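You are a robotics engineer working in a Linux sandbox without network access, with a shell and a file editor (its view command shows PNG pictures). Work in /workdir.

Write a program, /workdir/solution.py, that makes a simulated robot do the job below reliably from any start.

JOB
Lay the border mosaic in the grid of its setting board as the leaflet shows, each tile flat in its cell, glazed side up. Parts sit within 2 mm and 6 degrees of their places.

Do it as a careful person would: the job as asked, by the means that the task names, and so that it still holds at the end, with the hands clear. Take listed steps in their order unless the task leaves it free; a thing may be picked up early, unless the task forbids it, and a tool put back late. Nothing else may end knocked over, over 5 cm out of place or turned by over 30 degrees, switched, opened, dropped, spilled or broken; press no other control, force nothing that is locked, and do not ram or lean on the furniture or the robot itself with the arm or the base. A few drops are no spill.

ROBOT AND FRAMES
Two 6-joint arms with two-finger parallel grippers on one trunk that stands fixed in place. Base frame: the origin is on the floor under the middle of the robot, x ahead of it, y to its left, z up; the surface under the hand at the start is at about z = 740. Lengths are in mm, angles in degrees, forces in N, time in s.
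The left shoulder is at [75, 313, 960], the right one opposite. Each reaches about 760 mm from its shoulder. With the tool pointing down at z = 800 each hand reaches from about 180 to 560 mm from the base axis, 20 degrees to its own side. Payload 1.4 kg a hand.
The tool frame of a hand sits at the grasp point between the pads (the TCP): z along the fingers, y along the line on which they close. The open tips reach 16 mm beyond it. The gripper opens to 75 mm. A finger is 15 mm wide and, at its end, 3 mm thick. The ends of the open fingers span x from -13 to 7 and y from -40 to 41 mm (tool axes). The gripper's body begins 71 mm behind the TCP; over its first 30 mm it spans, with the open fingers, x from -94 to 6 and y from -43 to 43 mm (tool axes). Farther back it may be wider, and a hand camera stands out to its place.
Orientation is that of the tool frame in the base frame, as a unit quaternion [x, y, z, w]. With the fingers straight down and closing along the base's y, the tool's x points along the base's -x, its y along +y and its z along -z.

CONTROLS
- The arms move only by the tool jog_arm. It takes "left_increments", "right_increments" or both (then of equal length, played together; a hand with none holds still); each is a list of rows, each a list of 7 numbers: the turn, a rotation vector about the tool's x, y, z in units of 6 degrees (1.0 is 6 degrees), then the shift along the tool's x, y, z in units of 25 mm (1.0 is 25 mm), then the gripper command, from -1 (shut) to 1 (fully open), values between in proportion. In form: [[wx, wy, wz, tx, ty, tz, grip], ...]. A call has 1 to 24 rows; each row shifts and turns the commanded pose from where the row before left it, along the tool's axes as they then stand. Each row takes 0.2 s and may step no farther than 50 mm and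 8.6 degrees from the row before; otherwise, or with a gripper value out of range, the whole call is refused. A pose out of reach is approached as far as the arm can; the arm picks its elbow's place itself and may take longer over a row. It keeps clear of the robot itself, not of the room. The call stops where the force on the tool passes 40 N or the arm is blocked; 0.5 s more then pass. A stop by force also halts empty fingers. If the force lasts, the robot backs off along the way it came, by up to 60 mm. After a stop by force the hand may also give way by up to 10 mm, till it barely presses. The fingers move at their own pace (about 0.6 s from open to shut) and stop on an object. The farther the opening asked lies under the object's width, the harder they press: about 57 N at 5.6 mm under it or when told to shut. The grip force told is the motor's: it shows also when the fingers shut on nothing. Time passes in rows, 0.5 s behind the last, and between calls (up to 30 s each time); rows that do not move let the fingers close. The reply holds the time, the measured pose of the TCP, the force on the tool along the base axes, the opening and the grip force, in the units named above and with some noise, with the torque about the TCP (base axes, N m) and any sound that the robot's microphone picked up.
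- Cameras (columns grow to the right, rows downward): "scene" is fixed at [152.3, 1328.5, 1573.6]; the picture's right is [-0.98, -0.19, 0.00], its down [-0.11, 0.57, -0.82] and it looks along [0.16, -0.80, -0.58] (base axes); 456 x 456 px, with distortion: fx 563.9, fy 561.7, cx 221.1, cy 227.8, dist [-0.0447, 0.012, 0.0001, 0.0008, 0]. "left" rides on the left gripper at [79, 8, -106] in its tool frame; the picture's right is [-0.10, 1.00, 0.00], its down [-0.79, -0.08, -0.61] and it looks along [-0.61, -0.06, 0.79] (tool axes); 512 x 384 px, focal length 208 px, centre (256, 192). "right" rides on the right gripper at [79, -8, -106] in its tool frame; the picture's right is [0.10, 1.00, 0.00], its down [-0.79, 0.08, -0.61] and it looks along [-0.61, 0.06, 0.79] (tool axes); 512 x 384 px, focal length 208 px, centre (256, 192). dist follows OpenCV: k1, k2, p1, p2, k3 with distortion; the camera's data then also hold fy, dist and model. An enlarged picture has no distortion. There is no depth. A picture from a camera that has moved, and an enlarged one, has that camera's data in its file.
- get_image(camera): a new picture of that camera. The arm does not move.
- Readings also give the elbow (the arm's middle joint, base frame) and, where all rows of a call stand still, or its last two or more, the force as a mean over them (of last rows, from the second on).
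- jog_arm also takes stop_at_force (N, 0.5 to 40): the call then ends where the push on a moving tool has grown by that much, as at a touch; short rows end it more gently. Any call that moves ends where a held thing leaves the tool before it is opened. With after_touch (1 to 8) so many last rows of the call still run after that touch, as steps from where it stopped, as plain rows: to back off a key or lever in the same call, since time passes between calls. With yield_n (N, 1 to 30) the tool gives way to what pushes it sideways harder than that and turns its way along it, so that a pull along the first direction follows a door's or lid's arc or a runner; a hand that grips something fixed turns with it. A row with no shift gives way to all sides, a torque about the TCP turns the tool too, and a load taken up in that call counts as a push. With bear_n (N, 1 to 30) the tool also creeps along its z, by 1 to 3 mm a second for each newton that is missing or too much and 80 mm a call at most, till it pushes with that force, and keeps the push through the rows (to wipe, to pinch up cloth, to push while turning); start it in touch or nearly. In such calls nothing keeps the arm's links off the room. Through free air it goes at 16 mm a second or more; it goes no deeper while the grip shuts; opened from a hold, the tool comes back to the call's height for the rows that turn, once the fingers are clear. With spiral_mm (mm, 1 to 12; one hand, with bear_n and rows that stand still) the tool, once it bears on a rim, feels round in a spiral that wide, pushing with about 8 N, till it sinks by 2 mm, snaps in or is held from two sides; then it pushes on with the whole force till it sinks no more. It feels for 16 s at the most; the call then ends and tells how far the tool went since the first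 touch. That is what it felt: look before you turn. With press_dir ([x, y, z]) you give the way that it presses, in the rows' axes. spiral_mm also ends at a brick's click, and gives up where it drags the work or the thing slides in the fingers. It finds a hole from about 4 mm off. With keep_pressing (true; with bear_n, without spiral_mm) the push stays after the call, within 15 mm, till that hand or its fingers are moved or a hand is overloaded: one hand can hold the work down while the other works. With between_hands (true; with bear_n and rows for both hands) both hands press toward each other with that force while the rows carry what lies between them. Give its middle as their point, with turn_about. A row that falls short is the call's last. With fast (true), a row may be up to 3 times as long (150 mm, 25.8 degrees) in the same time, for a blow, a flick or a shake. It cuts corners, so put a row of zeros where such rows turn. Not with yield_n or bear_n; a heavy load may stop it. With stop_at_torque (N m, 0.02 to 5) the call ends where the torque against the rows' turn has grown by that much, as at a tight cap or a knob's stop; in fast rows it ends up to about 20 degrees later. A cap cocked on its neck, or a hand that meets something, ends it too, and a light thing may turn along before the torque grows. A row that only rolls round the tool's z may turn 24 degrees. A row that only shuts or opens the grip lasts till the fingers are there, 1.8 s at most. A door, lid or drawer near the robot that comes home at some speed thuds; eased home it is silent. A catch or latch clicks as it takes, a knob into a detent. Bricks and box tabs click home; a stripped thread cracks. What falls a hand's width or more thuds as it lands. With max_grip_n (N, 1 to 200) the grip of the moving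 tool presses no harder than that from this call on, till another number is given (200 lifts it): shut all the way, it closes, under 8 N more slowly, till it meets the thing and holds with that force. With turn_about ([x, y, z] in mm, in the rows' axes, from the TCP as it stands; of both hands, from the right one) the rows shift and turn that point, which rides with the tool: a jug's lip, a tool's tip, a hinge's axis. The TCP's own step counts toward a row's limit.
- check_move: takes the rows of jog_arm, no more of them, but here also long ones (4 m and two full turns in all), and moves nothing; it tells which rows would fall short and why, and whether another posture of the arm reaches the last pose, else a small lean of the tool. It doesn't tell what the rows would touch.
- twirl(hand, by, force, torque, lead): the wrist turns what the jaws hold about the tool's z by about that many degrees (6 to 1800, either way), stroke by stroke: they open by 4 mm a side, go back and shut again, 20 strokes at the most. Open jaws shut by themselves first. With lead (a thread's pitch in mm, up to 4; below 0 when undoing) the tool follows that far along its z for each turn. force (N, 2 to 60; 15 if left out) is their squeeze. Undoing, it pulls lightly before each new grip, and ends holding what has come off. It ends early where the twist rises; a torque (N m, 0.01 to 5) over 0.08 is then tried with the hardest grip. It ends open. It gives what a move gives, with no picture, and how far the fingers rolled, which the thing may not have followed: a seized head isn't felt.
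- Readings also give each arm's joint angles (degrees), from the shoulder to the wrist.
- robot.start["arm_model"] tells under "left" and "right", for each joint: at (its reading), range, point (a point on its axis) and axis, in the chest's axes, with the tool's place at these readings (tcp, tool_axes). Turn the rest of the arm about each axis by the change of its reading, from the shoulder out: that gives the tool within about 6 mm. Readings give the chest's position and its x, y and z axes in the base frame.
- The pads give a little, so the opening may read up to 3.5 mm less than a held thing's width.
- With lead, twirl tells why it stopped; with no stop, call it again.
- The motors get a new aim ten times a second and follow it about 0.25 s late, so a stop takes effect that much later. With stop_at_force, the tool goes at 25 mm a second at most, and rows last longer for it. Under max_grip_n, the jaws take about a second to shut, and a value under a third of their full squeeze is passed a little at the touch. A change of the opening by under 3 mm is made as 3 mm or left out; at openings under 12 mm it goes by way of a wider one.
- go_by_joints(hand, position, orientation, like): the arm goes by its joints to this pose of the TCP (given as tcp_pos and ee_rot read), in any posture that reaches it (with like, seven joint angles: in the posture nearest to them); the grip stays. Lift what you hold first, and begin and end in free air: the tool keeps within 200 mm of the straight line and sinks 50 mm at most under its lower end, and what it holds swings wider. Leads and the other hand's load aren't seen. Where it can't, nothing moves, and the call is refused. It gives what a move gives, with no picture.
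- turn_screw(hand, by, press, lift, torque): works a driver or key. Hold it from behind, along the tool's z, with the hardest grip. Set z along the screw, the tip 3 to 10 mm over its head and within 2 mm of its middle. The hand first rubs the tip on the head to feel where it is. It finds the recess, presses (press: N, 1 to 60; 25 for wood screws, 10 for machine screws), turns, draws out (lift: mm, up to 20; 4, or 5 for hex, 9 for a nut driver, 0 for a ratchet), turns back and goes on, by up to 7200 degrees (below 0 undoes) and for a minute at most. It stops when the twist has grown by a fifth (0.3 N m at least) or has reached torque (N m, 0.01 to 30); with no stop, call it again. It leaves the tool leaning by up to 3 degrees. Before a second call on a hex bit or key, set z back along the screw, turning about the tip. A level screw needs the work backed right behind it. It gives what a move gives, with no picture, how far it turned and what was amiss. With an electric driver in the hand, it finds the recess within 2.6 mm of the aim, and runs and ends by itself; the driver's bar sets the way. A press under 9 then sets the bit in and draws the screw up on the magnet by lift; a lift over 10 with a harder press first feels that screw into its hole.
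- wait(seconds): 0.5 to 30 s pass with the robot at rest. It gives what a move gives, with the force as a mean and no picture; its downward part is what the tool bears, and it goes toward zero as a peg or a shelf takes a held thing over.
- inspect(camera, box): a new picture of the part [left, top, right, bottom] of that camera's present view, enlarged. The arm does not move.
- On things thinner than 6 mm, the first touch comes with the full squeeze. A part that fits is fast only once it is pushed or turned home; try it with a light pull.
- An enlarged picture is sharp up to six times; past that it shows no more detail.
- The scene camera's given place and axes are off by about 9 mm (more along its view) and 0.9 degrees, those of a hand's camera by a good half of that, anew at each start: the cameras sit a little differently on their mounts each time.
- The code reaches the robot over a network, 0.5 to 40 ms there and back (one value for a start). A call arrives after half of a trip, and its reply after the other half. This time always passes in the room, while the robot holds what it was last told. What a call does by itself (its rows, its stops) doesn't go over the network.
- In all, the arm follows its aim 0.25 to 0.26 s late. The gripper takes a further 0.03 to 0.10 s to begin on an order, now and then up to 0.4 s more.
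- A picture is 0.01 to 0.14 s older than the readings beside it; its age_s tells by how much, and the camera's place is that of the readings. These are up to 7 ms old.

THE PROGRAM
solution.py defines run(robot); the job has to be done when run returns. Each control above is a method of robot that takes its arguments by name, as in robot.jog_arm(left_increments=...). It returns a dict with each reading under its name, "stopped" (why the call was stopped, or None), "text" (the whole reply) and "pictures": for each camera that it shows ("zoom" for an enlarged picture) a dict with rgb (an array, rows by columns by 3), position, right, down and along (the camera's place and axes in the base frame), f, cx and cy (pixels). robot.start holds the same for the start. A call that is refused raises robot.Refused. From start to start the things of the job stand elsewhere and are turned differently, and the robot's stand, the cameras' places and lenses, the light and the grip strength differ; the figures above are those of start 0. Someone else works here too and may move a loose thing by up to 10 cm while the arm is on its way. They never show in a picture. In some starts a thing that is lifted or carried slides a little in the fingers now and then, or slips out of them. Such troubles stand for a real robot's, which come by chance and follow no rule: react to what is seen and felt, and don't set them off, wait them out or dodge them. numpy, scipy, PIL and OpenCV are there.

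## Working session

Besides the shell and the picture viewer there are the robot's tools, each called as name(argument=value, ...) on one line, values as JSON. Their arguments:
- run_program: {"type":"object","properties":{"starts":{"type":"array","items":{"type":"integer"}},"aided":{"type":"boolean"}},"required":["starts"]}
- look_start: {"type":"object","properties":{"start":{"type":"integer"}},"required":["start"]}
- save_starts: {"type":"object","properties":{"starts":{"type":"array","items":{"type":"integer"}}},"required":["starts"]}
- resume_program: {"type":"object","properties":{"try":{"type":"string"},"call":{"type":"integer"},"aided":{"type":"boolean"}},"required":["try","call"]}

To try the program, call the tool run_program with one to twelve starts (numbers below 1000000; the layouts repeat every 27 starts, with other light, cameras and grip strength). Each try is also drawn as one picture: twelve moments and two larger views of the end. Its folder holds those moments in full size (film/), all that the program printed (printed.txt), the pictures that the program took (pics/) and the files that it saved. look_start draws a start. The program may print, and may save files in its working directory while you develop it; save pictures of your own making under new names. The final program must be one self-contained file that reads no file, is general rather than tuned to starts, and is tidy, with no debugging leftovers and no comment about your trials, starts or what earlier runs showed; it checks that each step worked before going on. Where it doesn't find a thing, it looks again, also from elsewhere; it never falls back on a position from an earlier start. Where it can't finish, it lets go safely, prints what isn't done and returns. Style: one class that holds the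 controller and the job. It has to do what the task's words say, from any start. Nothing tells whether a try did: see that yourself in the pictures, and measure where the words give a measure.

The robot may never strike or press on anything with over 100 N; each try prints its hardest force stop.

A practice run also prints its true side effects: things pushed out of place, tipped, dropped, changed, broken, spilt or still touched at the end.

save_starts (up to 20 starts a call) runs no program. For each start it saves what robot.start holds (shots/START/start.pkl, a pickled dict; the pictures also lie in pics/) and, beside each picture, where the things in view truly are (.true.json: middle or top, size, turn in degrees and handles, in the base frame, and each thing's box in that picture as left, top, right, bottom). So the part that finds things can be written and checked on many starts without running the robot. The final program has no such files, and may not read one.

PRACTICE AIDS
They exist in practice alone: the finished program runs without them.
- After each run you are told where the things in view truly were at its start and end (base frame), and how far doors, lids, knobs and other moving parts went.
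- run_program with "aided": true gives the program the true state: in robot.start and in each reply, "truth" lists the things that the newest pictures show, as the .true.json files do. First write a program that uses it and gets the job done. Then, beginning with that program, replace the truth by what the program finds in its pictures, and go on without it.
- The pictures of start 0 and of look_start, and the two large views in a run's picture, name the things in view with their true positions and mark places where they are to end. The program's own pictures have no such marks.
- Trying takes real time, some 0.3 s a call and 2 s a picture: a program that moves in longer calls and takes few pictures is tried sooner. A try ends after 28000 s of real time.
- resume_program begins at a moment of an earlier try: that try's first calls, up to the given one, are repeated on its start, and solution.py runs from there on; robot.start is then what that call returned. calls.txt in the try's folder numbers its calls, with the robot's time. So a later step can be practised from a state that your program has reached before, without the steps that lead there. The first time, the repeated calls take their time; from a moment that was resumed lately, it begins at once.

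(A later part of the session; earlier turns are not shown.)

```bash
cd /workdir; cat runs/040_start43/printed.txt | head -80; grep -c check_move runs/040_start43/calls.txt; grep -n -i "check_move" runs/040_start43/log.txt | cut -c1-400 | head -20
```

```text
 127  137.8 survey [2, 4, 4, 2, 4, 4]
 130  143.9 TILE lozenge [513.73 139.56 742.86  63.06] (3.5, 0, 36)
 133  147.0 TROUBLE Trouble the lozenge isn't where it was
 136  150.4 SEARCH lozenge [513.73 139.56 742.86] lozenge [443.23 145.56 742.86  63.06] 0.85
 139  153.3 FOUND lozenge [441.83 146.44 742.74] 64.41 0.70 1.47
 139  153.3 TILE lozenge [441.85 146.49 742.86  64.41] (3.5, 0, 36)
 183  190.2 LAID lozenge [ 0.07 -0.22 -0.46  0.11  0.44 -0.23] [-0.63 -0.4  -0.29 -0.52] 0.60
 187  199.0 TILE lozenge [171.44 402.39 742.86  72.76] None
 246  199.0 DRAG left 45.00 [  0. 150.   0.]
 248  209.3 TROUBLE Trouble the left arm fell short of its goal
 252  212.8 TILE lozenge [170.94 401.91 742.86  72.76] None
 311  212.8 DRAG left 45.00 [  0. 150.   0.]
 332  251.5 TROUBLE Trouble the lozenge isn't where it was
 335  254.9 SEARCH lozenge [169.59 551.65 742.86] lozenge on its side [ 99.5  508.1  742.86  87.43] 0.35
 338  258.1 SEARCH lozenge [244.59 626.65 742.86] lozenge [229.59 758.65 742.86 174.62] 0.29
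 342  261.4 SEARCH lozenge [ 94.59 476.65 742.86] lozenge on its side [ 91.59 562.15 742.86  93.26] 0.48
 345  265.0 FOUND lozenge upside down [ 76.86 529.37 742.08] 19.02 1.13 0.40
 349  269.3 SEARCH lozenge [244.59 476.65 742.86] lozenge on its side [183.09 404.65 742.86 122.41] 0.53
 353  274.6 FOUND lozenge [164.93 402.67 743.35] 68.89 1.38 1.33
 439  274.6 TROUBLE Trouble a lozenge seems to be out of reach
 442  292.5 SEARCH lozenge [165.06 402.17 742.86] lozenge [163.86 403.24 742.86  67.91] 0.90
 446  295.4 FOUND lozenge [164.69 401.98 742.39] 68.46 1.91 1.32
 446  295.4 TILE lozenge [164.93 402.25 742.86  68.46] None
 530  295.4 TROUBLE Trouble a lozenge seems to be out of reach
calls 530 sim 295.4 real 696 cpu 78
305
70: 188  199.0   ! check_move None left hand would fall short: row 1, 2 (row 1: the arm would meet the robot's body; short by 22.0 mm and 2.0 degrees; no clear posture reaches the last pose from here; it does with the tool turned by [0.0, 28.0, -11.0] degrees about the base axes)
71: 189  199.0   ! check_move None left hand would fall short: row 9, 10 (row 9: the arm would meet the robot's body; short by 32.0 mm and 0.0 degrees; no clear posture reaches the last pose from here)
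72: 190  199.0   ! check_move None left hand would fall short: row 8, 9 (row 8: the arm would meet the robot's body; short by 31.0 mm and 0.0 degrees; no clear posture reaches the last pose from here)
73: 191  199.0   ! check_move None left hand would fall short: row 7, 8 (row 7: the arm would meet the robot's body; short by 27.0 mm and 0.0 degrees; no clear posture reaches the last pose from here)
74: 192  199.0   ! check_move None left hand would fall short: row 1, 2 (row 1: the arm would meet the robot's body; short by 26.0 mm and 2.0 degrees; no clear posture reaches the last pose from here)
75: 193  199.0   ! check_move None left hand would fall short: row 1, 2 (row 1: the arm would meet the robot's body; short by 29.0 mm and 8.0 degrees; no clear posture reaches the last pose from here)
76: 194  199.0   ! check_move None left hand would fall short: row 8, 9 (row 8: the arm would meet the robot's body; short by 36.0 mm and 0.0 degrees; no clear posture reaches the last pose from here)
77: 195  199.0   ! check_move None left hand would fall short: row 7, 8 (row 7: the arm would meet the robot's body; short by 31.0 mm and 0.0 degrees; no clear posture reaches the last pose from here)
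78: 196  199.0   ! check_move None left hand would fall short: row 1, 2 (row 1: the arm would meet the robot's body; short by 31.0 mm and 2.0 degrees; no clear posture reaches the last pose from here)
79: 197  199.0   ! check_move None left hand would fall short: row 9, 10 (row 9: the arm would meet the robot's body; short by 44.0 mm and 0.0 degrees; no clear posture reaches the last pose from here)
80: 198  199.0   ! check_move None left hand would fall short: row 7, 8 (row 7: the arm would meet the robot's body; short by 38.0 mm and 0.0 degrees; no clear posture reaches the last pose from here)
81: 199  199.0   ! check_move None left hand would fall short: row 8, 9 (row 8: the arm would meet the robot's body; short by 41.0 mm and 0.0 degrees; no clear posture reaches the last pose from here)
82: 200  199.0   ! check_move None left hand would fall short: row 1, 2 (row 1: the arm would meet the robot's body; short by 16.0 mm and 1.0 degrees; no clear posture reaches the last pose from here; it does with the tool turned by [-10.0, 12.0, 0.0] degrees about the base axes)
83: 201  199.0   ! check_move None left hand would fall short: row 1, 2 (row 1: the arm would meet the robot's body; short by 17.0 mm and 6.0 degrees; no clear posture reaches the last pose from here; it does with the tool turned by [-5.0, 14.0, 0.0] degrees about the base axes)
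84: 202  199.0   ! check_move None left hand would fall short: row 8, 9 (row 8: the arm would meet the robot's body; short by 25.0 mm and 0.0 degrees; no clear posture reaches the last pose from here)
85: 203  199.0   ! check_move None left hand would fall short: row 7, 8 (row 7: the arm would meet the robot's body; short by 20.0 mm and 0.0 degrees; no clear posture reaches the last pose from here; it does with the tool turned by [1.0, 15.0, 0.0] degrees about the base axes)
86: 204  199.0   ! check_move None left hand would fall short: row 1, 2 (row 1: the arm would meet the robot's body; short by 27.0 mm and 2.0 degrees; no clear posture reaches the last pose from here)
87: 205  199.0   ! check_move None left hand would fall short: row 9, 10 (row 9: the arm would meet the robot's body; short by 36.0 mm and 0.0 degrees; no clear posture reaches the last pose from here)
88: 206  199.0   ! check_move None left hand would fall short: row 8, 9 (row 8: the arm would meet the robot's body; short by 37.0 mm and 0.0 degrees; no clear posture reaches the last pose from here)
89: 207  199.0   ! check_move None left hand would fall short: row 7, 8 (row 7: the arm would meet the robot's body; short by 34.0 mm and 0.0 degrees; no clear posture reaches the last pose from here)
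```

```bash
cd /workdir; grep -v check_move runs/040_start43/log.txt | sed -n 55,140p | cut -c1-330; echo ------; grep -v check_move runs/040_start70/log.txt | sed -n 50,140p | cut -c1-330
```

```text
 157  171.9       line up 5 [ 0.19 -0.33  5.02 -0.27 -0.    0.05] 0.37 0.42
 159  172.9    ribs 308 1.00 1 [ 0.39 -0.94  0.05 -0.16  0.04 -0.04]
 165  177.4       line up 5 [-0.27  0.6   5.17  0.04  0.12  0.01] 0.58 0.17
 167  178.4    ribs 310 1.00 1 [-0.28 -1.19 -0.43 -0.19 -0.01  0.1 ]
 169  180.0       line up 2 [ 0.01 -0.46  5.17  0.3  -0.09  0.01] 0.28 0.29
 171  181.0    ribs 308 1.00 1 [-0.32 -0.89 -0.25 -0.15  0.01  0.02]
 172  181.0    load [ 0.05 -0.17 -0.11] [ 0.63 -0.08  0.31] 0.64 
 172  181.0    RELEASE 2 [-0.3   0.28  5.01 -0.09  0.4  -0.22]
 174  183.3 -- advance lozenge
 177  185.4    ribs 326 0.93 1 [ 0.54 -0.32 -0.52 -0.18 -0.01 -0.19]
 182  190.2    ribs 283 0.95 1 [ 0.35 -1.33 -0.25 -0.24 -0.14  0.09]
 183  190.2    home 0.59 other 0.60 [-0.63 -0.4  -0.29 -0.52] 0.24
 183  190.2 LAID lozenge [ 0.07 -0.22 -0.46  0.11  0.44 -0.23] [-0.63 -0.4  -0.29 -0.52] 0.60
 183  190.2 -- advance lozenge
 187  199.0 TILE lozenge [171.44 402.39 742.86  72.76] None
 246  199.0    sag 0
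 246  199.0 DRAG left 45.00 [  0. 150.   0.]
 247  208.5   ! jog_arm None  angles: [-39.9, 14.6, 0.0, 95.2, 69.0, 91.2, 3.2] | right_elbow: [126.2, -355.0, 1216.0] | left joints allow a turn about the tool's z of: [20.0, -220.0] | chest position: [-0.1, -0.2, 959.9] | chest axes: [[1.0, 0.0, 0.0], [0.0, 1.0, 0.0], [0.0, 0.0, 1.0]]
 248  209.3   ! jog_arm None  angles: [-39.9, 14.6, 0.0, 95.2, 69.0, 91.2, 3.2] | right_elbow: [126.2, -355.0, 1216.0] | left joints allow a turn about the tool's z of: [20.0, -220.0] | chest position: [-0.1, -0.2, 959.9] | chest axes: [[1.0, 0.0, 0.0], [0.0, 1.0, 0.0], [0.0, 0.0, 1.0]]
 248  209.3 TROUBLE Trouble the left arm fell short of its goal
 248  209.3 -- advance lozenge
 252  212.8 TILE lozenge [170.94 401.91 742.86  72.76] None
 311  212.8    sag 0
 311  212.8 DRAG left 45.00 [  0. 150.   0.]
 312  222.8   ! jog_arm None  angles: [-39.9, 14.6, 0.0, 95.2, 68.9, 91.2, 3.2] | right_elbow: [126.2, -355.0, 1216.0] | left joints allow a turn about the tool's z of: [20.0, -220.0] | chest position: [-0.1, -0.2, 959.9] | chest axes: [[1.0, 0.0, 0.0], [0.0, 1.0, 0.0], [0.0, 0.0, 1.0]]
 315  224.7    match [0. 0.] 0.90 0.69
 316  224.7    locate [-0.65  1.21 -0.12  0.15  0.7  -3.48] 0.50
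 319  230.3    touch [162.5  381.95 755.46] [-1.5, 0.0, 4.4]
 320  232.5    touch [161.07 381.55 755.1 ] [0.6, 0.1, 6.3]
 321  234.6    touch [159.94 381.53 754.91] [0.6, 1.0, 7.8]
 323  242.1    rub to [166.81 520.43 744.49] [3.6, -3.9, 6.5]
 324  243.6    rub to [159.99 537.16 744.31] [1.3, -3.5, 6.9]
 327  246.8 -- advance lozenge
 332  251.5 TROUBLE Trouble the lozenge isn't where it was
 332  251.5 -- advance lozenge
 335  254.9 SEARCH lozenge [169.59 551.65 742.86] lozenge on its side [ 99.5  508.1  742.86  87.43] 0.35
 338  258.1 SEARCH lozenge [244.59 626.65 742.86] lozenge [229.59 758.65 742.86 174.62] 0.29
 342  261.4 SEARCH lozenge [ 94.59 476.65 742.86] lozenge on its side [ 91.59 562.15 742.86  93.26] 0.48
 345  265.0       hypo lozenge 0 0.24 0.00 0.16 1.51 0.28 [ 1.34 -0.1  -1.51  0.68 -2.99 -5.13]
 345  265.0       hypo lozenge 0 0.24 0.00 0.16 1.51 0.28 [ 1.34 -0.1  -1.51  0.68 -2.99 -5.13]
 345  265.0       hypo lozenge on its side 0 0.29 0.00 0.30 0.15 0.32 [-0.01  0.44  0.15  0.82  0.93 -3.17]
 345  265.0       hypo lozenge on its side 0 0.29 0.00 0.30 0.15 0.32 [-0.01  0.44  0.15  0.82  0.93 -3.17]
 345  265.0       hypo lozenge on its side 180 0.29 0.00 0.11 0.15 0.13 [ 0.12  0.94  0.15  0.05 -2.98 -2.7 ]
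 345  265.0       hypo lozenge on its side 180 0.29 0.00 0.11 0.15 0.13 [ 0.12  0.94  0.15  0.05 -2.98 -2.7 ]
 345  265.0       hypo lozenge upside down 0 0.24 0.00 0.28 0.78 0.40 [ 0.32  0.12 -0.78 -0.93 -0.63 -0.39]
 345  265.0       hypo lozenge upside down 0 0.24 0.00 0.28 0.78 0.40 [ 0.32  0.12 -0.78 -0.93 -0.63 -0.39]
 345  265.0 FOUND lozenge upside down [ 76.86 529.37 742.08] 19.02 1.13 0.40
 349  269.3 SEARCH lozenge [244.59 476.65 742.86] lozenge on its side [183.09 404.65 742.86 122.41] 0.53
 353  274.6       hypo lozenge 0 0.92 0.71 0.51 0.49 1.33 [-0.5  -0.03  0.49  1.31 -0.43  0.99]
 353  274.6       hypo lozenge 0 0.92 0.71 0.51 0.49 1.33 [-0.5  -0.03  0.49  1.31 -0.43  0.99]
 353  274.6       hypo lozenge on its side 0 0.78 0.63 0.32 3.37 0.95 [-2.02 -3.37 -3.37 -0.39 -0.72 -1.49]
 353  274.6       hypo lozenge on its side 0 0.78 0.63 0.32 3.37 0.95 [-2.02 -3.37 -3.37 -0.39 -0.72 -1.49]
 353  274.6       hypo lozenge on its side 180 0.78 0.63 0.17 0.48 0.80 [-0.31  1.9  -0.48  1.68  1.51 -1.05]
 353  274.6       hypo lozenge on its side 180 0.78 0.63 0.17 0.48 0.80 [-0.31  1.9  -0.48  1.68  1.51 -1.05]
 353  274.6       hypo lozenge upside down 0 0.71 0.00 0.53 0.34 0.88 [ 0.71 -0.43 -0.34  0.68 -0.87  2.04]
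 353  274.6       hypo lozenge upside down 0 0.71 0.00 0.53 0.34 0.88 [ 0.71 -0.43 -0.34  0.68 -0.87  2.04]
 353  274.6 FOUND lozenge [164.93 402.67 743.35] 68.89 1.38 1.33
 353  274.6    truth ('lozenge tile', [179.0, 408.0, 745.0], 68.0, 0, [740.0, 751.0])
 353  274.6 -- advance lozenge
 439  274.6 TROUBLE Trouble a lozenge seems to be out of reach
 439  274.6 -- advance lozenge
 442  292.5 SEARCH lozenge [165.06 402.17 742.86] lozenge [163.86 403.24 742.86  67.91] 0.90
 446  295.4       hypo lozenge 0 0.90 0.72 0.51 0.47 1.32 [-1.42  0.14 -0.47  1.91 -0.04  0.56]
 446  295.4       hypo lozenge 0 0.90 0.72 0.51 0.47 1.32 [-1.42  0.14 -0.47  1.91 -0.04  0.56]
 446  295.4       hypo lozenge on its side 0 0.72 0.65 0.31 0.80 0.91 [-1.38 -1.3   0.8   0.53  4.9  -0.14]
 446  295.4       hypo lozenge on its side 0 0.72 0.65 0.31 0.80 0.91 [-1.38 -1.3   0.8   0.53  4.9  -0.14]
 446  295.4       hypo lozenge on its side 180 0.72 0.65 0.13 0.68 0.73 [-1.87  1.31 -0.68 -0.28 -1.75 -1.  ]
 446  295.4       hypo lozenge on its side 180 0.72 0.65 0.13 0.68 0.73 [-1.87  1.31 -0.68 -0.28 -1.75 -1.  ]
 446  295.4       hypo lozenge upside down 0 0.70 0.00 0.51 0.87 0.86 [-0.11 -1.07 -0.87  1.11 -1.74  1.45]
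 446  295.4       hypo lozenge upside down 0 0.70 0.00 0.51 0.87 0.86 [-0.11 -1.07 -0.87  1.11 -1.74  1.45]
 446  295.4 FOUND lozenge [164.69 401.98 742.39] 68.46 1.91 1.32
 446  295.4    truth ('lozenge tile', [179.0, 408.0, 745.0], 68.0, 0, [740.0, 751.0])
 446  295.4 -- advance lozenge
 446  295.4 TILE lozenge [164.93 402.25 742.86  68.46] None
 530  295.4 TROUBLE Trouble a lozenge seems to be out of reach
------
 219  181.2 DRAG left 45.00 [  0. 150.   0.]
 220  189.9   ! jog_arm None t angles: [-39.2, 14.0, 0.0, 95.6, 68.5, 91.4, 3.9] | right_elbow: [125.0, -353.2, 1215.9] | left joints allow a turn about the tool's z of: [20.0, -220.0] | chest position: [-0.1, 0.1, 960.0] | chest axes: [[1.0, 0.0, 0.0], [0.0, 1.0, 0.0], [0.0, 0.0, 1.0]]
 221  190.6   ! jog_arm None t angles: [-39.2, 14.0, 0.0, 95.6, 68.5, 91.4, 3.8] | right_elbow: [125.0, -353.2, 1215.9] | left joints allow a turn about the tool's z of: [20.0, -220.0] | chest position: [-0.1, 0.1, 960.0] | chest axes: [[1.0, 0.0, 0.0], [0.0, 1.0, 0.0], [0.0, 0.0, 1.0]]
 221  190.6 TROUBLE Trouble the left arm fell short of its goal
 221  190.6 -- advance lozenge
 224  193.0 TILE lozenge [171.59 402.99 743.02  72.76] None
 283  193.0    sag 0
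 283  193.0 DRAG left 45.00 [  0. 150.   0.]
 284  201.6   ! jog_arm None t angles: [-39.2, 14.0, 0.0, 95.6, 68.5, 91.4, 3.8] | right_elbow: [125.0, -353.2, 1215.9] | left joints allow a turn about the tool's z of: [20.0, -210.0] | chest position: [-0.1, 0.1, 960.0] | chest axes: [[1.0, 0.0, 0.0], [0.0, 1.0, 0.0], [0.0, 0.0, 1.0]]
 285  202.3   ! jog_arm None t angles: [-39.2, 14.0, 0.0, 95.6, 68.5, 91.4, 3.8] | right_elbow: [125.0, -353.2, 1215.9] | left joints allow a turn about the tool's z of: [20.0, -220.0] | chest position: [-0.1, 0.1, 960.0] | chest axes: [[1.0, 0.0, 0.0], [0.0, 1.0, 0.0], [0.0, 0.0, 1.0]]
 285  202.3 TROUBLE Trouble the left arm fell short of its goal
 285  202.3 -- advance lozenge
 348  204.7    sag 0
 348  204.7 DRAG left 45.00 [  0. 150.   0.]
 349  213.7   ! jog_arm None t angles: [-39.2, 14.0, 0.0, 95.6, 68.5, 91.4, 3.8] | right_elbow: [125.0, -353.2, 1215.9] | left joints allow a turn about the tool's z of: [20.0, -220.0] | chest position: [-0.1, 0.1, 960.0] | chest axes: [[1.0, 0.0, 0.0], [0.0, 1.0, 0.0], [0.0, 0.0, 1.0]]
 350  214.4   ! jog_arm None t angles: [-39.2, 14.0, 0.0, 95.6, 68.5, 91.4, 3.8] | right_elbow: [125.0, -353.2, 1215.9] | left joints allow a turn about the tool's z of: [20.0, -220.0] | chest position: [-0.1, 0.1, 960.0] | chest axes: [[1.0, 0.0, 0.0], [0.0, 1.0, 0.0], [0.0, 0.0, 1.0]]
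 350  214.4 TROUBLE Trouble the left arm fell short of its goal
 350  214.4 -- advance lozenge
 353  216.8 TILE lozenge [171.69 402.73 743.02  72.76] None
 378  216.8    sag 10
 378  216.8 DRAG left 35.00 [  0. 150.   0.]
 379  218.8   ! jog_arm None t angles: [-39.2, 14.0, 0.0, 95.6, 68.5, 91.4, 3.8] | right_elbow: [125.0, -353.2, 1215.9] | left joints allow a turn about the tool's z of: [30.0, -170.0] | chest position: [-0.1, 0.1, 960.0] | chest axes: [[1.0, 0.0, 0.0], [0.0, 1.0, 0.0], [0.0, 0.0, 1.0]]
 382  220.8    match [-1.5  0. ] 0.87 0.67
 383  220.8    locate [-2.45 -1.66 -1.93  0.42  0.48  1.33] 0.42
 386  226.3    touch [181.96 391.69 754.36] [0.1, -0.2, 6.6]
 387  228.4    touch [180.69 390.99 754.1 ] [0.4, 0.5, 6.1]
 389  235.8    rub to [178.53 534.42 753.58] [-0.6, -4.0, 6.6]
 390  237.1    rub to [180.55 543.92 753.58] [-2.5, -2.8, 5.2]
 393  240.1 -- advance lozenge
 399  244.0 TILE lozenge [168.56 556.75 743.02  72.76] (3.5, 0, 36)
 403  247.6    match [ 0.  -1.5] 0.93 0.79
 404  247.6    locate [ 1.78 -1.75 -3.28 -0.29 -0.35  0.72] 0.56
 407  250.8    gripped 35.20 of 36.02 [-0.57 -0.29 -0.03  0.08 -0.41  0.02]
 410  256.6    load [-0.44 -0.23 -0.62] [-0.17 -0.57  0.02] 0.52 
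 411  256.6    ribs 292 0.99 1 [-0.12 -0.73 -0.24 -0.11  0.05  0.1 ]
 412  257.6       line up 1 [ 0.06 -0.37 16.5  -0.03 -0.22 -0.09] 0.28 -0.42
 417  261.6       line up 5 [-0.33  0.13  4.9   0.16 -0.04 -0.12] 0.37 0.49
 419  262.6    ribs 283 0.99 1 [ 0.95 -1.11 -0.4  -0.06  0.14 -0.13]
 421  264.2       line up 2 [ 0.22  0.29  5.31 -0.01 -0.03  0.14] 0.38 0.01
 423  265.2    ribs 279 0.99 1 [-0.21 -0.98 -0.33 -0.08  0.08  0.13]
 427  268.1       line up 4 [-0.01  0.23  5.9   0.09  0.33  0.22] 0.23 -0.47
 429  269.1    ribs 283 0.99 1 [-0.39 -0.78 -0.13 -0.03  0.05  0.11]
 430  269.1    load [-0.06 -0.25  0.12] [0.96 0.02 0.48] 0.53 
 430  269.1    RELEASE 2 [-0.18  0.04  5.78 -0.42  1.09 -0.23]
```

```bash
cd /workdir; cat /tmp/d.py; echo; cat /tmp/q.py; echo; cat dev/lib.py; cat dev/dbg.py | head -120; sed -n 10,456p src/a_geom.py | head -130
```

```text
__name__='x';exec(open('/workdir/dev/t60.py').read())
run='038_start16';F=dict(pics(run))
m=MosaicSetter(Record(start=pickle.load(open('/workdir/shots/16/start.pkl','rb'))));L=m.arms[0];m.layer=L;m.hands=m.arms[:]
L.errors,m.board,L.table_colour,m.map=pickle.load(open('/tmp/s16.pkl','rb'))
for n,f in pics(run):
    if 110<=n<=186: m.observe(load_view(m,L,f))
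print([len(m.loose(k)) for k in KINDS])
m.tiles=[t for t in m.tiles if t.kind is not LOZENGE]
c=min(m.cells[:2],key=lambda c:norm((m.board@c.pose)[:2,3]-[308,376]));c.tile=c.pose;c.seated=True
def cot(arm,tool):
    x,y,_=apply(tool,arm.wrist);return x>215 or abs(y)>500
m.clear_of_trunk=cot
def go(arm,goal,tol): print('   ',arm.side,'tip',tip_of(goal).round(),'eye',apply(goal,arm.mount[:3,3]).round(),'wrist',apply(goal,arm.wrist).round(),round(180-slope(goal)));return True
m.go_to=go
for p in ([172,400],[180,240],[180,80],[150,400],[150,250],[200,315]):
    p=np.array([*p,m.table_z]);print(p)
    for d in (140,120,35): m.look_from(L,p,heading(p-L.base),d) or print('    none',d)
for xy,a in (((172,400),68),((185,407),69),((160,380),20),((175,300),0),((170,150),45)):
    t=Record(kind=LOZENGE,pose=shift(*xy,m.table_z)@turn('z',a),range=200);m.tiles.append(t);ways=m.ways_to_lay(LOZENGE);t0=time.time()
    w=m.best_way(t.pose,t,ways);print(xy,'way',w and (w.grasp.lean,w.grasp.height))
    if not w:
        p=m.plan_ferry(t,ways);print('  ferry',p and (p[1].lean,p[2][:3,3]))
    p=m.plan_drag(t);print('  drag',p and (180-slope(p[1]),tip_of(p[1]),p[2]),time.time()-t0);m.forget(t)

exec(open('/workdir/dev/lib.py').read())
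R=Run(sys.argv[1]);a,b=int(sys.argv[2]),int(sys.argv[3]);side=sys.argv[4];arm=R.arms[side];arm.errors=R.get('map')[0]['errors'][side=='right']
for x in R.get('call'):
    r=x['reply']
    if a<=x['n']<=b and side+'_tcp_pos' in r:
        T=true_tool(arm,read_pose(r,side));rows=x['args'].get(side+'_increments')
        print(x['n'],x['name'],len(rows) if rows else '',np.sum(rows,0)[3:6]*25 if rows else '',tip_of(T),round(180-slope(T),1),r[side+'_contact_force'],r[side+'_width'],[k for k in x['args'] if 'incr' not in k])

import glob,pickle,json,time,sys
for f in sorted(glob.glob('/workdir/src/[a-c]_*.py')): exec(compile(open(f).read(),f,'exec'))
np.set_printoptions(precision=2,suppress=True,linewidth=200)
def mkview(c): return Record(rgb=c['rgb'].astype(np.float32),f=c['f'],centre=np.array([c['cx'],c['cy']]),read=camera_pose(c))
from PIL import Image
class Run:
    def __init__(s,name):
        s.dir=glob.glob(f'/workdir/runs/{name}')[0];d=pickle.load(open(s.dir+'/notes.pkl','rb'));s.start=d['start'];s.notes=d['notes']
        fs=sorted([f for f in glob.glob(s.dir+'/pics/*.png') if not f.split('/')[-1].startswith('000')],key=lambda f:int(f.split('/')[-1].split('_')[0]))
        s.file=dict(zip([x['n'] for x in s.notes if x['tag']=='call' and x['name'] in('get_image','inspect')],fs))
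        for p in s.start['pictures'].values(): p['rgb']=np.zeros((384,512,3),np.uint8)
        s.arms={k:make_arm(s.start,k) for k in('left','right')}
    def get(s,*tags): return [x for x in s.notes if x['tag'] in tags]
    def view(s,x):
        d=x['view'] if 'view' in x else x
        v=Record(**d,rgb=np.array(Image.open(s.file[d['n']]).convert('RGB')).astype(np.float32),arm=s.arms[d['side']]);v.arm.errors=v.errors;v.rgb*=d.get('gains',1);v.blocked=gripper_mask(v,.5 if v.f>210 else 2);return v
def bright(rgb,k=1):
    im=(255*(np.clip(rgb,0,255)/255)**.7).astype(np.uint8)
    return im if k==1 else cv2.resize(im,None,fx=k,fy=k,interpolation=cv2.INTER_CUBIC if k>1 else cv2.INTER_AREA)
def grid(ims,cols,out='/workdir/pics/z.png'):
    h=max(i.shape[0] for i in ims);w=max(i.shape[1] for i in ims);W=np.zeros((h*((len(ims)+cols-1)//cols),w*cols,3),np.uint8)
    for k,i in enumerate(ims): W[k//cols*h:k//cols*h+i.shape[0],k%cols*w:k%cols*w+i.shape[1]]=i
    Image.fromarray(W).save(out)
def label(im,t,y=14): cv2.putText(im,str(t),(3,y),0,.5,(255,255,0),1,cv2.LINE_AA);return im
def draw_tile(im,v,kind,seen,k=1,col=(255,0,0)):
    P,D,H=tile_edges(kind,v,seen)
    for p,d,h in zip(P,D,H):
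        a,b=(project(v,apply(seen,[p-d*h*.5,p+d*h*.5]))*k-.5)*16
        cv2.line(im,tuple(int(x) for x in a),tuple(int(x) for x in b),col,1,cv2.LINE_AA,4)
    return im
PAL=dict(table=(0,110,0),board=(120,100,100),rib=(255,100,0),white=(255,255,255),yellow=(255,255,0),blue=(0,80,255),grey=(0,255,255),black=(0,0,0))
def paint(m):
    im=np.full(m['table'].shape+(3,),(255,0,255),np.uint8)
    for k in m: im[m[k]]=PAL.get(k,(150,75,0))
    return im
K={s.name:s for k in KINDS for s in k.shapes}
_view=Run.view
def _v(s,x):
    d=x['view'] if 'view' in x else x
    if len(d['errors'])==12: d['errors']=np.r_[d['errors'],0,0]
    v=_view(s,x);v.blocked=v.blocked|silhouette(v,TRUNK_POINTS);return v
Run.view=_v
def log(*a): pass
def note(*a,**k): pass
exec(compile(open('/workdir/src/d_ctrl.py').read(),'d_ctrl','exec'))
def setter(R,x):
    m=MosaicSetter(Record(start=R.start));m.arms=[R.arms['left'],R.arms['right']];m.hands=m.arms[:];m.layer=m.arms[0]
    m.board,m.map,m.relief=x['board'],x['map'],x['relief'].astype(float)
    for c,t in zip(m.cells,x["cells"]): c.tile=t;c.seated=t is not None and t[2,3]<0
    m.tiles=[Record(kind=K[k],pose=p,range=300) for k,p in x['tiles']]
    for a,c in zip(m.arms,x['colours']): a.table_colour=c
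    return m
import io,zlib
class _U(pickle.Unpickler):
    def find_class(s,mod,name): return super().find_class(mod,name)
    def persistent_load(s,p): return K[p[1]] if p[0]=='shape' else GRASPS[p[1]][p[2]]
def state(R,n):
    d=pickle.load(open(R.dir+'/notes.pkl','rb'));m=MosaicSetter(Record(start=R.start));m.__dict__.update(_U(io.BytesIO(zlib.decompress(d['states'][n]))).load());return m

import pickle, time, builtins
np.set_printoptions(precision=2,suppress=True,linewidth=200)
NOTES=[];TRUTH={}
class Spy:
    def __init__(s,r): s.r=r;s.start=r.start;s.Refused=r.Refused;s.n=0;s.t=0;s.last=None;s.truth=r.start.get('truth')
    def __getattr__(s,name):
        def f(**k):
            s.n+=1;r=getattr(s.r,name)(**k);s.t=r.get('time_s',s.t);s.last=r
            if r.get('truth'): s.truth=r['truth']
            if r.get('stopped') or 'short by' in r.get('text','') or 'sound' in r.get('text','').lower(): log('  !',name,r.get('stopped'),r['text'][-250:].replace('\n',' | '))
            NOTES.append(dict(tag='call',n=s.n,name=name,args=k,reply={a:b for a,b in r.items() if a!='pictures'}))
            return r
        return f
SPY=None;LINES=[]
def log(*a):
    LINES.append(f'{SPY.n:4d} {SPY.t:6.1f} '+' '.join(f'{x:.2f}' if isinstance(x,float) else str(x) for x in a))
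def _pack(b):
    if isinstance(b,Record) and hasattr(b,'rgb'): return dict(n=b.n,side=b.arm.side,f=b.f,centre=b.centre,read=b.read,width=b.width,errors=b.arm.errors.copy(),gains=b.arm.gains,eye=b.eye)
    if isinstance(b,Record) and hasattr(b,'rings'): return b.name
    if isinstance(b,list): return [_pack(x) for x in b]
    return b
def note(tag,**k): NOTES.append(dict(tag=tag,n=SPY.n,**{a:_pack(b) for a,b in k.items()}))
_snap=MosaicSetter.snap
def snap(self,*a,**k):
    v=_snap(self,*a,**k);v.n=SPY.n;return v
MosaicSetter.snap=snap
def run(robot):
    global SPY
    SPY=Spy(robot);t=time.time();c=time.process_time()
    try: main(SPY)
    except Exception:
        import traceback;log(traceback.format_exc());print(traceback.format_exc()[-600:])
    finally:
        st={a:b for a,b in SPY.start.items() if a!='pictures'};st['pictures']={a:{k:v for k,v in b.items() if k!='rgb'} for a,b in SPY.start['pictures'].items()}
        pickle.dump(dict(start=st,notes=NOTES,states=STATES),open('notes.pkl','wb'));open('log.txt','w').write('\n'.join(LINES)+'\n')
        print('calls',SPY.n,'sim',SPY.t,'real',round(time.time()-t),'cpu',round(time.process_time()-c))
def STATE(m): return dict(board=m.board.copy(),map=m.map,relief=m.relief.astype(np.float16),cells=[c.tile for c in m.cells],tiles=[(t.kind.name,t.pose) for t in m.tiles],colours=[getattr(a,'table_colour',None) for a in m.arms])
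_advance=MosaicSetter.advance
import io,zlib
_IDS={id(s):('shape',s.name) for k in KINDS for s in k.shapes};_IDS.update({id(g):('grasp',n,i) for n,G in GRASPS.items() for i,g in enumerate(G)})
class _P(pickle.Pickler):
    def persistent_id(s,o): return _IDS.get(id(o))
class _U(pickle.Unpickler):
    def persistent_load(s,p): return next(x for k in KINDS for x in k.shapes if x.name==p[1]) if p[0]=='shape' else GRASPS[p[1]][p[2]]
STATES={}
def dump(m):
    b=io.BytesIO();_P(b).dump({k:v for k,v in m.__dict__.items() if k not in('robot','board_views')});STATES[SPY.n]=zlib.compress(b.getvalue())
def restore(robot,run,n):
    d=pickle.load(open(f'/workdir/runs/{run}/notes.pkl','rb'));st=d['start']
    for p in st['pictures'].values(): p['rgb']=np.zeros((384,512,3),np.uint8)
    robot.start=st;robot.n=n;m=MosaicSetter(robot);m.__dict__.update(_U(io.BytesIO(zlib.decompress(d['states'][n]))).load());m.prepare=lambda:None;return m
def advance(self,kind):
    if 'prepare' in self.__dict__: del self.prepare
    dump(self);log('-- advance',kind.name)
    try: _advance(self,kind)
    except (Trouble,self.robot.Refused) as e:
        log('TROUBLE',type(e).__name__,e);raise
    finally: open('log.txt','w').write('\n'.join(LINES)+'\n')
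MosaicSetter.advance=advance
def truth_near(p):
    if not SPY.truth: return None
    T=SPY.truth['things'] if isinstance(SPY.truth,dict) else SPY.truth
    t=min(T,key=lambda t:norm(np.array(t['centre'][:2])-p[:2]));return (t['name'],t['centre'],t['yaw'],t['tilt'],t['foot_top_z'])
_take_in=MosaicSetter.take_in
def take_in(self,tile,eye):
    log('   truth',truth_near(tile.pose[:3,3]));_take_in(self,tile,eye)
MosaicSetter.take_in=take_in
def full(robot,m=None):
    m=m or MosaicSetter(robot)
    try: m.run()
    finally:
        txt='\n'.join(LINES)
        print({k:txt.count(k) for k in ('TILE','FERRY','DRAG','RELEASE','SEAT','TROUBLE','slipped','SEARCH','DOUBT')})
def is_start(robot,x,y): return norm(np.array(robot.start['left_tcp_pos'][:2])-[x,y])<2
def quick(robot):
    m=MosaicSetter(robot);m.find_board()
    away = heading(m.board[:, 1] * np.sign(m.board[:2, 1] @ (m.board[:2, 3] - m.layer.base[:2])))
    m.map = shift(*m.board[:2, 3], m.table_z) @ turn("z", away) @ shift(*[-MAP_SIZE * MAP_STEP / 2] * 2)
    m.learn_arm(m.layer,8);m.survey(lambda:False);return m
def with_drops(chance,seed,limit=1e9):
    rng=np.random.default_rng(seed);_travel=MosaicSetter.travel;last=[False]
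    def travel(self,arm,goal,*a):
        if SPY.n>limit: raise SystemError('limit')
        if arm.load and not last[0] and arm.load.kind is arm.load.kind.upright and rng.random()<chance(arm.load.kind):
            steps=steps_through(arm,self.route(arm,goal),30,8.4);k=min(max(int(len(steps)*rng.random()**1.3),4),len(steps)-1)
            self.jog(arm,steps[:max(k-2,1)]);kind=arm.load.kind
            arm.opening=min(arm.width+8,75);SPY.jog_arm(**rows_for(arm,steps[max(k-2,1):k+1]));arm.opening=0
            r=SPY.jog_arm(**rows_for(arm,[np.eye(4)]));last[0]=True
            log('DROP',kind.name,tip_of(true_tool(arm,read_pose(r,arm.side))),'in board',apply(inv(self.board),tip_of(true_tool(arm,read_pose(r,arm.side)))))
            self.take_readings(arm,r)
        if arm.load: last[0]=False
        _travel(self,arm,goal,*a)
    MosaicSetter.travel=travel

import cv2
import numpy as np
from numpy.linalg import inv, norm
from scipy.ndimage import gaussian_filter1d, map_coordinates, maximum_filter1d
from scipy.optimize import least_squares, linprog
from scipy.spatial.transform import Rotation


# ------------------------------------------------------------------------------------ geometry

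def pose(rotation=np.eye(3), position=(0, 0, 0)):
    matrix = np.eye(4)
    matrix[:3, :3], matrix[:3, 3] = rotation, np.ravel(position)
    return matrix


def shift(x=0, y=0, z=0):
    return pose(position=(x, y, z))


def turn(axis, angle):
    c, s = np.cos(np.radians(angle)), np.sin(np.radians(angle))
    i, j = {"x": (1, 2), "y": (2, 0), "z": (0, 1)}[axis]
    matrix = np.eye(4)
    matrix[i, i], matrix[i, j], matrix[j, i], matrix[j, j] = c, -s, s, c
    return matrix


def to_vector(matrix):
    """A pose as its position and rotation vector."""
    return np.r_[matrix[:3, 3], Rotation.from_matrix(matrix[:3, :3]).as_rotvec(degrees=True)]


def from_vector(vector):
    return pose(cv2.Rodrigues(np.radians(vector[3:]))[0], vector[:3])


def apply(matrix, points):
    return np.asarray(points) @ matrix[:3, :3].T + matrix[:3, 3]


def unit(vectors):
    return vectors / (norm(vectors, axis=-1, keepdims=True) + 1e-12)


def heading(vector):
    return np.degrees(np.arctan2(vector[1], vector[0]))


def slope(matrix):
    """The angle between a frame's z and the vertical."""
    return np.degrees(np.arccos(np.clip(matrix[2, 2], -1, 1)))


def level(matrix, z):
    """The frame laid flat at height z."""
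    return shift(*matrix[:2, 3], z) @ turn("z", heading(matrix[:, 0]))


def at_height(points, z):
    return np.c_[points, np.full(len(points), z)]


def outward(outline):
    """The outward normals of the sides of a counter-clockwise outline."""
    along = unit(np.roll(outline, -1, 0) - outline)
    return np.c_[along[:, 1], -along[:, 0]]


def inset(outline, margin):
    after = outward(outline)
    before = np.roll(after, 1, 0)
    return outline - margin * (before + after) / (1 + (before * after).sum(1))[:, None]


def round_about(outline, count):
    """So many points on each side of an outline."""
    return np.linspace(outline, np.roll(outline, 1, 0), count, endpoint=False).reshape(-1, 2)


def prism(outline, bottom, top):
    return np.r_[at_height(outline, bottom), at_height(outline, top)]


def rectangle(length, width):
    return np.array([[-1, -1], [1, -1], [1, 1], [-1, 1]]) * [length / 2, width / 2]


def project(view, points):
    """The pixels of points that are given in the camera's frame."""
    return view.centre + view.f * points[..., :2] / np.maximum(points[..., 2:], 1)


def backproject(view, eye, pixels, z):
    """Where the rays through these pixels meet the height z."""
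    rays = at_height((np.reshape(pixels, (-1, 2)) - view.centre) / view.f, 1) @ eye[:3, :3].T
    return eye[:3, 3] + rays * ((z - eye[2, 3]) / np.minimum(rays[:, 2], -1e-3))[:, None]


def sample(channel, pixels):
    return map_coordinates(channel, [pixels[..., 1] - 0.5, pixels[..., 0] - 0.5], order=1, mode="nearest")


def in_picture(view, pixels, margin):
    return ((pixels > margin) & (pixels < np.array(view.rgb.shape[1::-1]) - margin)).all(-1)


# ------------------------------------------------------------------------------------ the mosaic

JOINT, RIB_WIDTH, RIB_CREST, RIB_HEIGHT, BOARD_THICKNESS = 3.0, 2.0, 0.7, 4.0, 22.0
GRID, BOARD = (282.0, 97.0), (322.0, 137.0)
BISCUIT, INLAY = 2.5, 0.5  # the height of a tile's unglazed foot, and the size of a lozenge's inlay
SETTLING = 0.8  # the floor of the cells lies so far under the board's frame


def make_shape(name, colour, rings, outline, turns):
    """A tile as it lies on one of its faces: rings round its body, and the outline that it covers."""
    return Record(name=name, colour=colour, rings=rings, outline=outline, turns=turns, stripe=None,
                  height=rings[..., 2].max(), radius=norm(outline, axis=1).max(), foot=at_height(outline, 0),
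                  rim=at_height(round_about(outline, 6), 0))


def turned_over(kind, side, angle):
    """A tile rolled over one of its sides by 90 or 180 degrees; from the pose tipped it falls a quarter turn back."""
    rings = apply(turn("x", -angle) @ turn("z", 90 - heading(outward(kind.outline)[side])), kind.rings)
    low, high = rings.min((0, 1)), rings.max((0, 1))
    if angle == 90:
        rings = rings - np.r_[(low + high)[:2] / 2, low[2]]
        shape = make_shape(kind.name + " on its side", kind.colour, rings, rectangle(*(high - low)[:2]), (0,))
```

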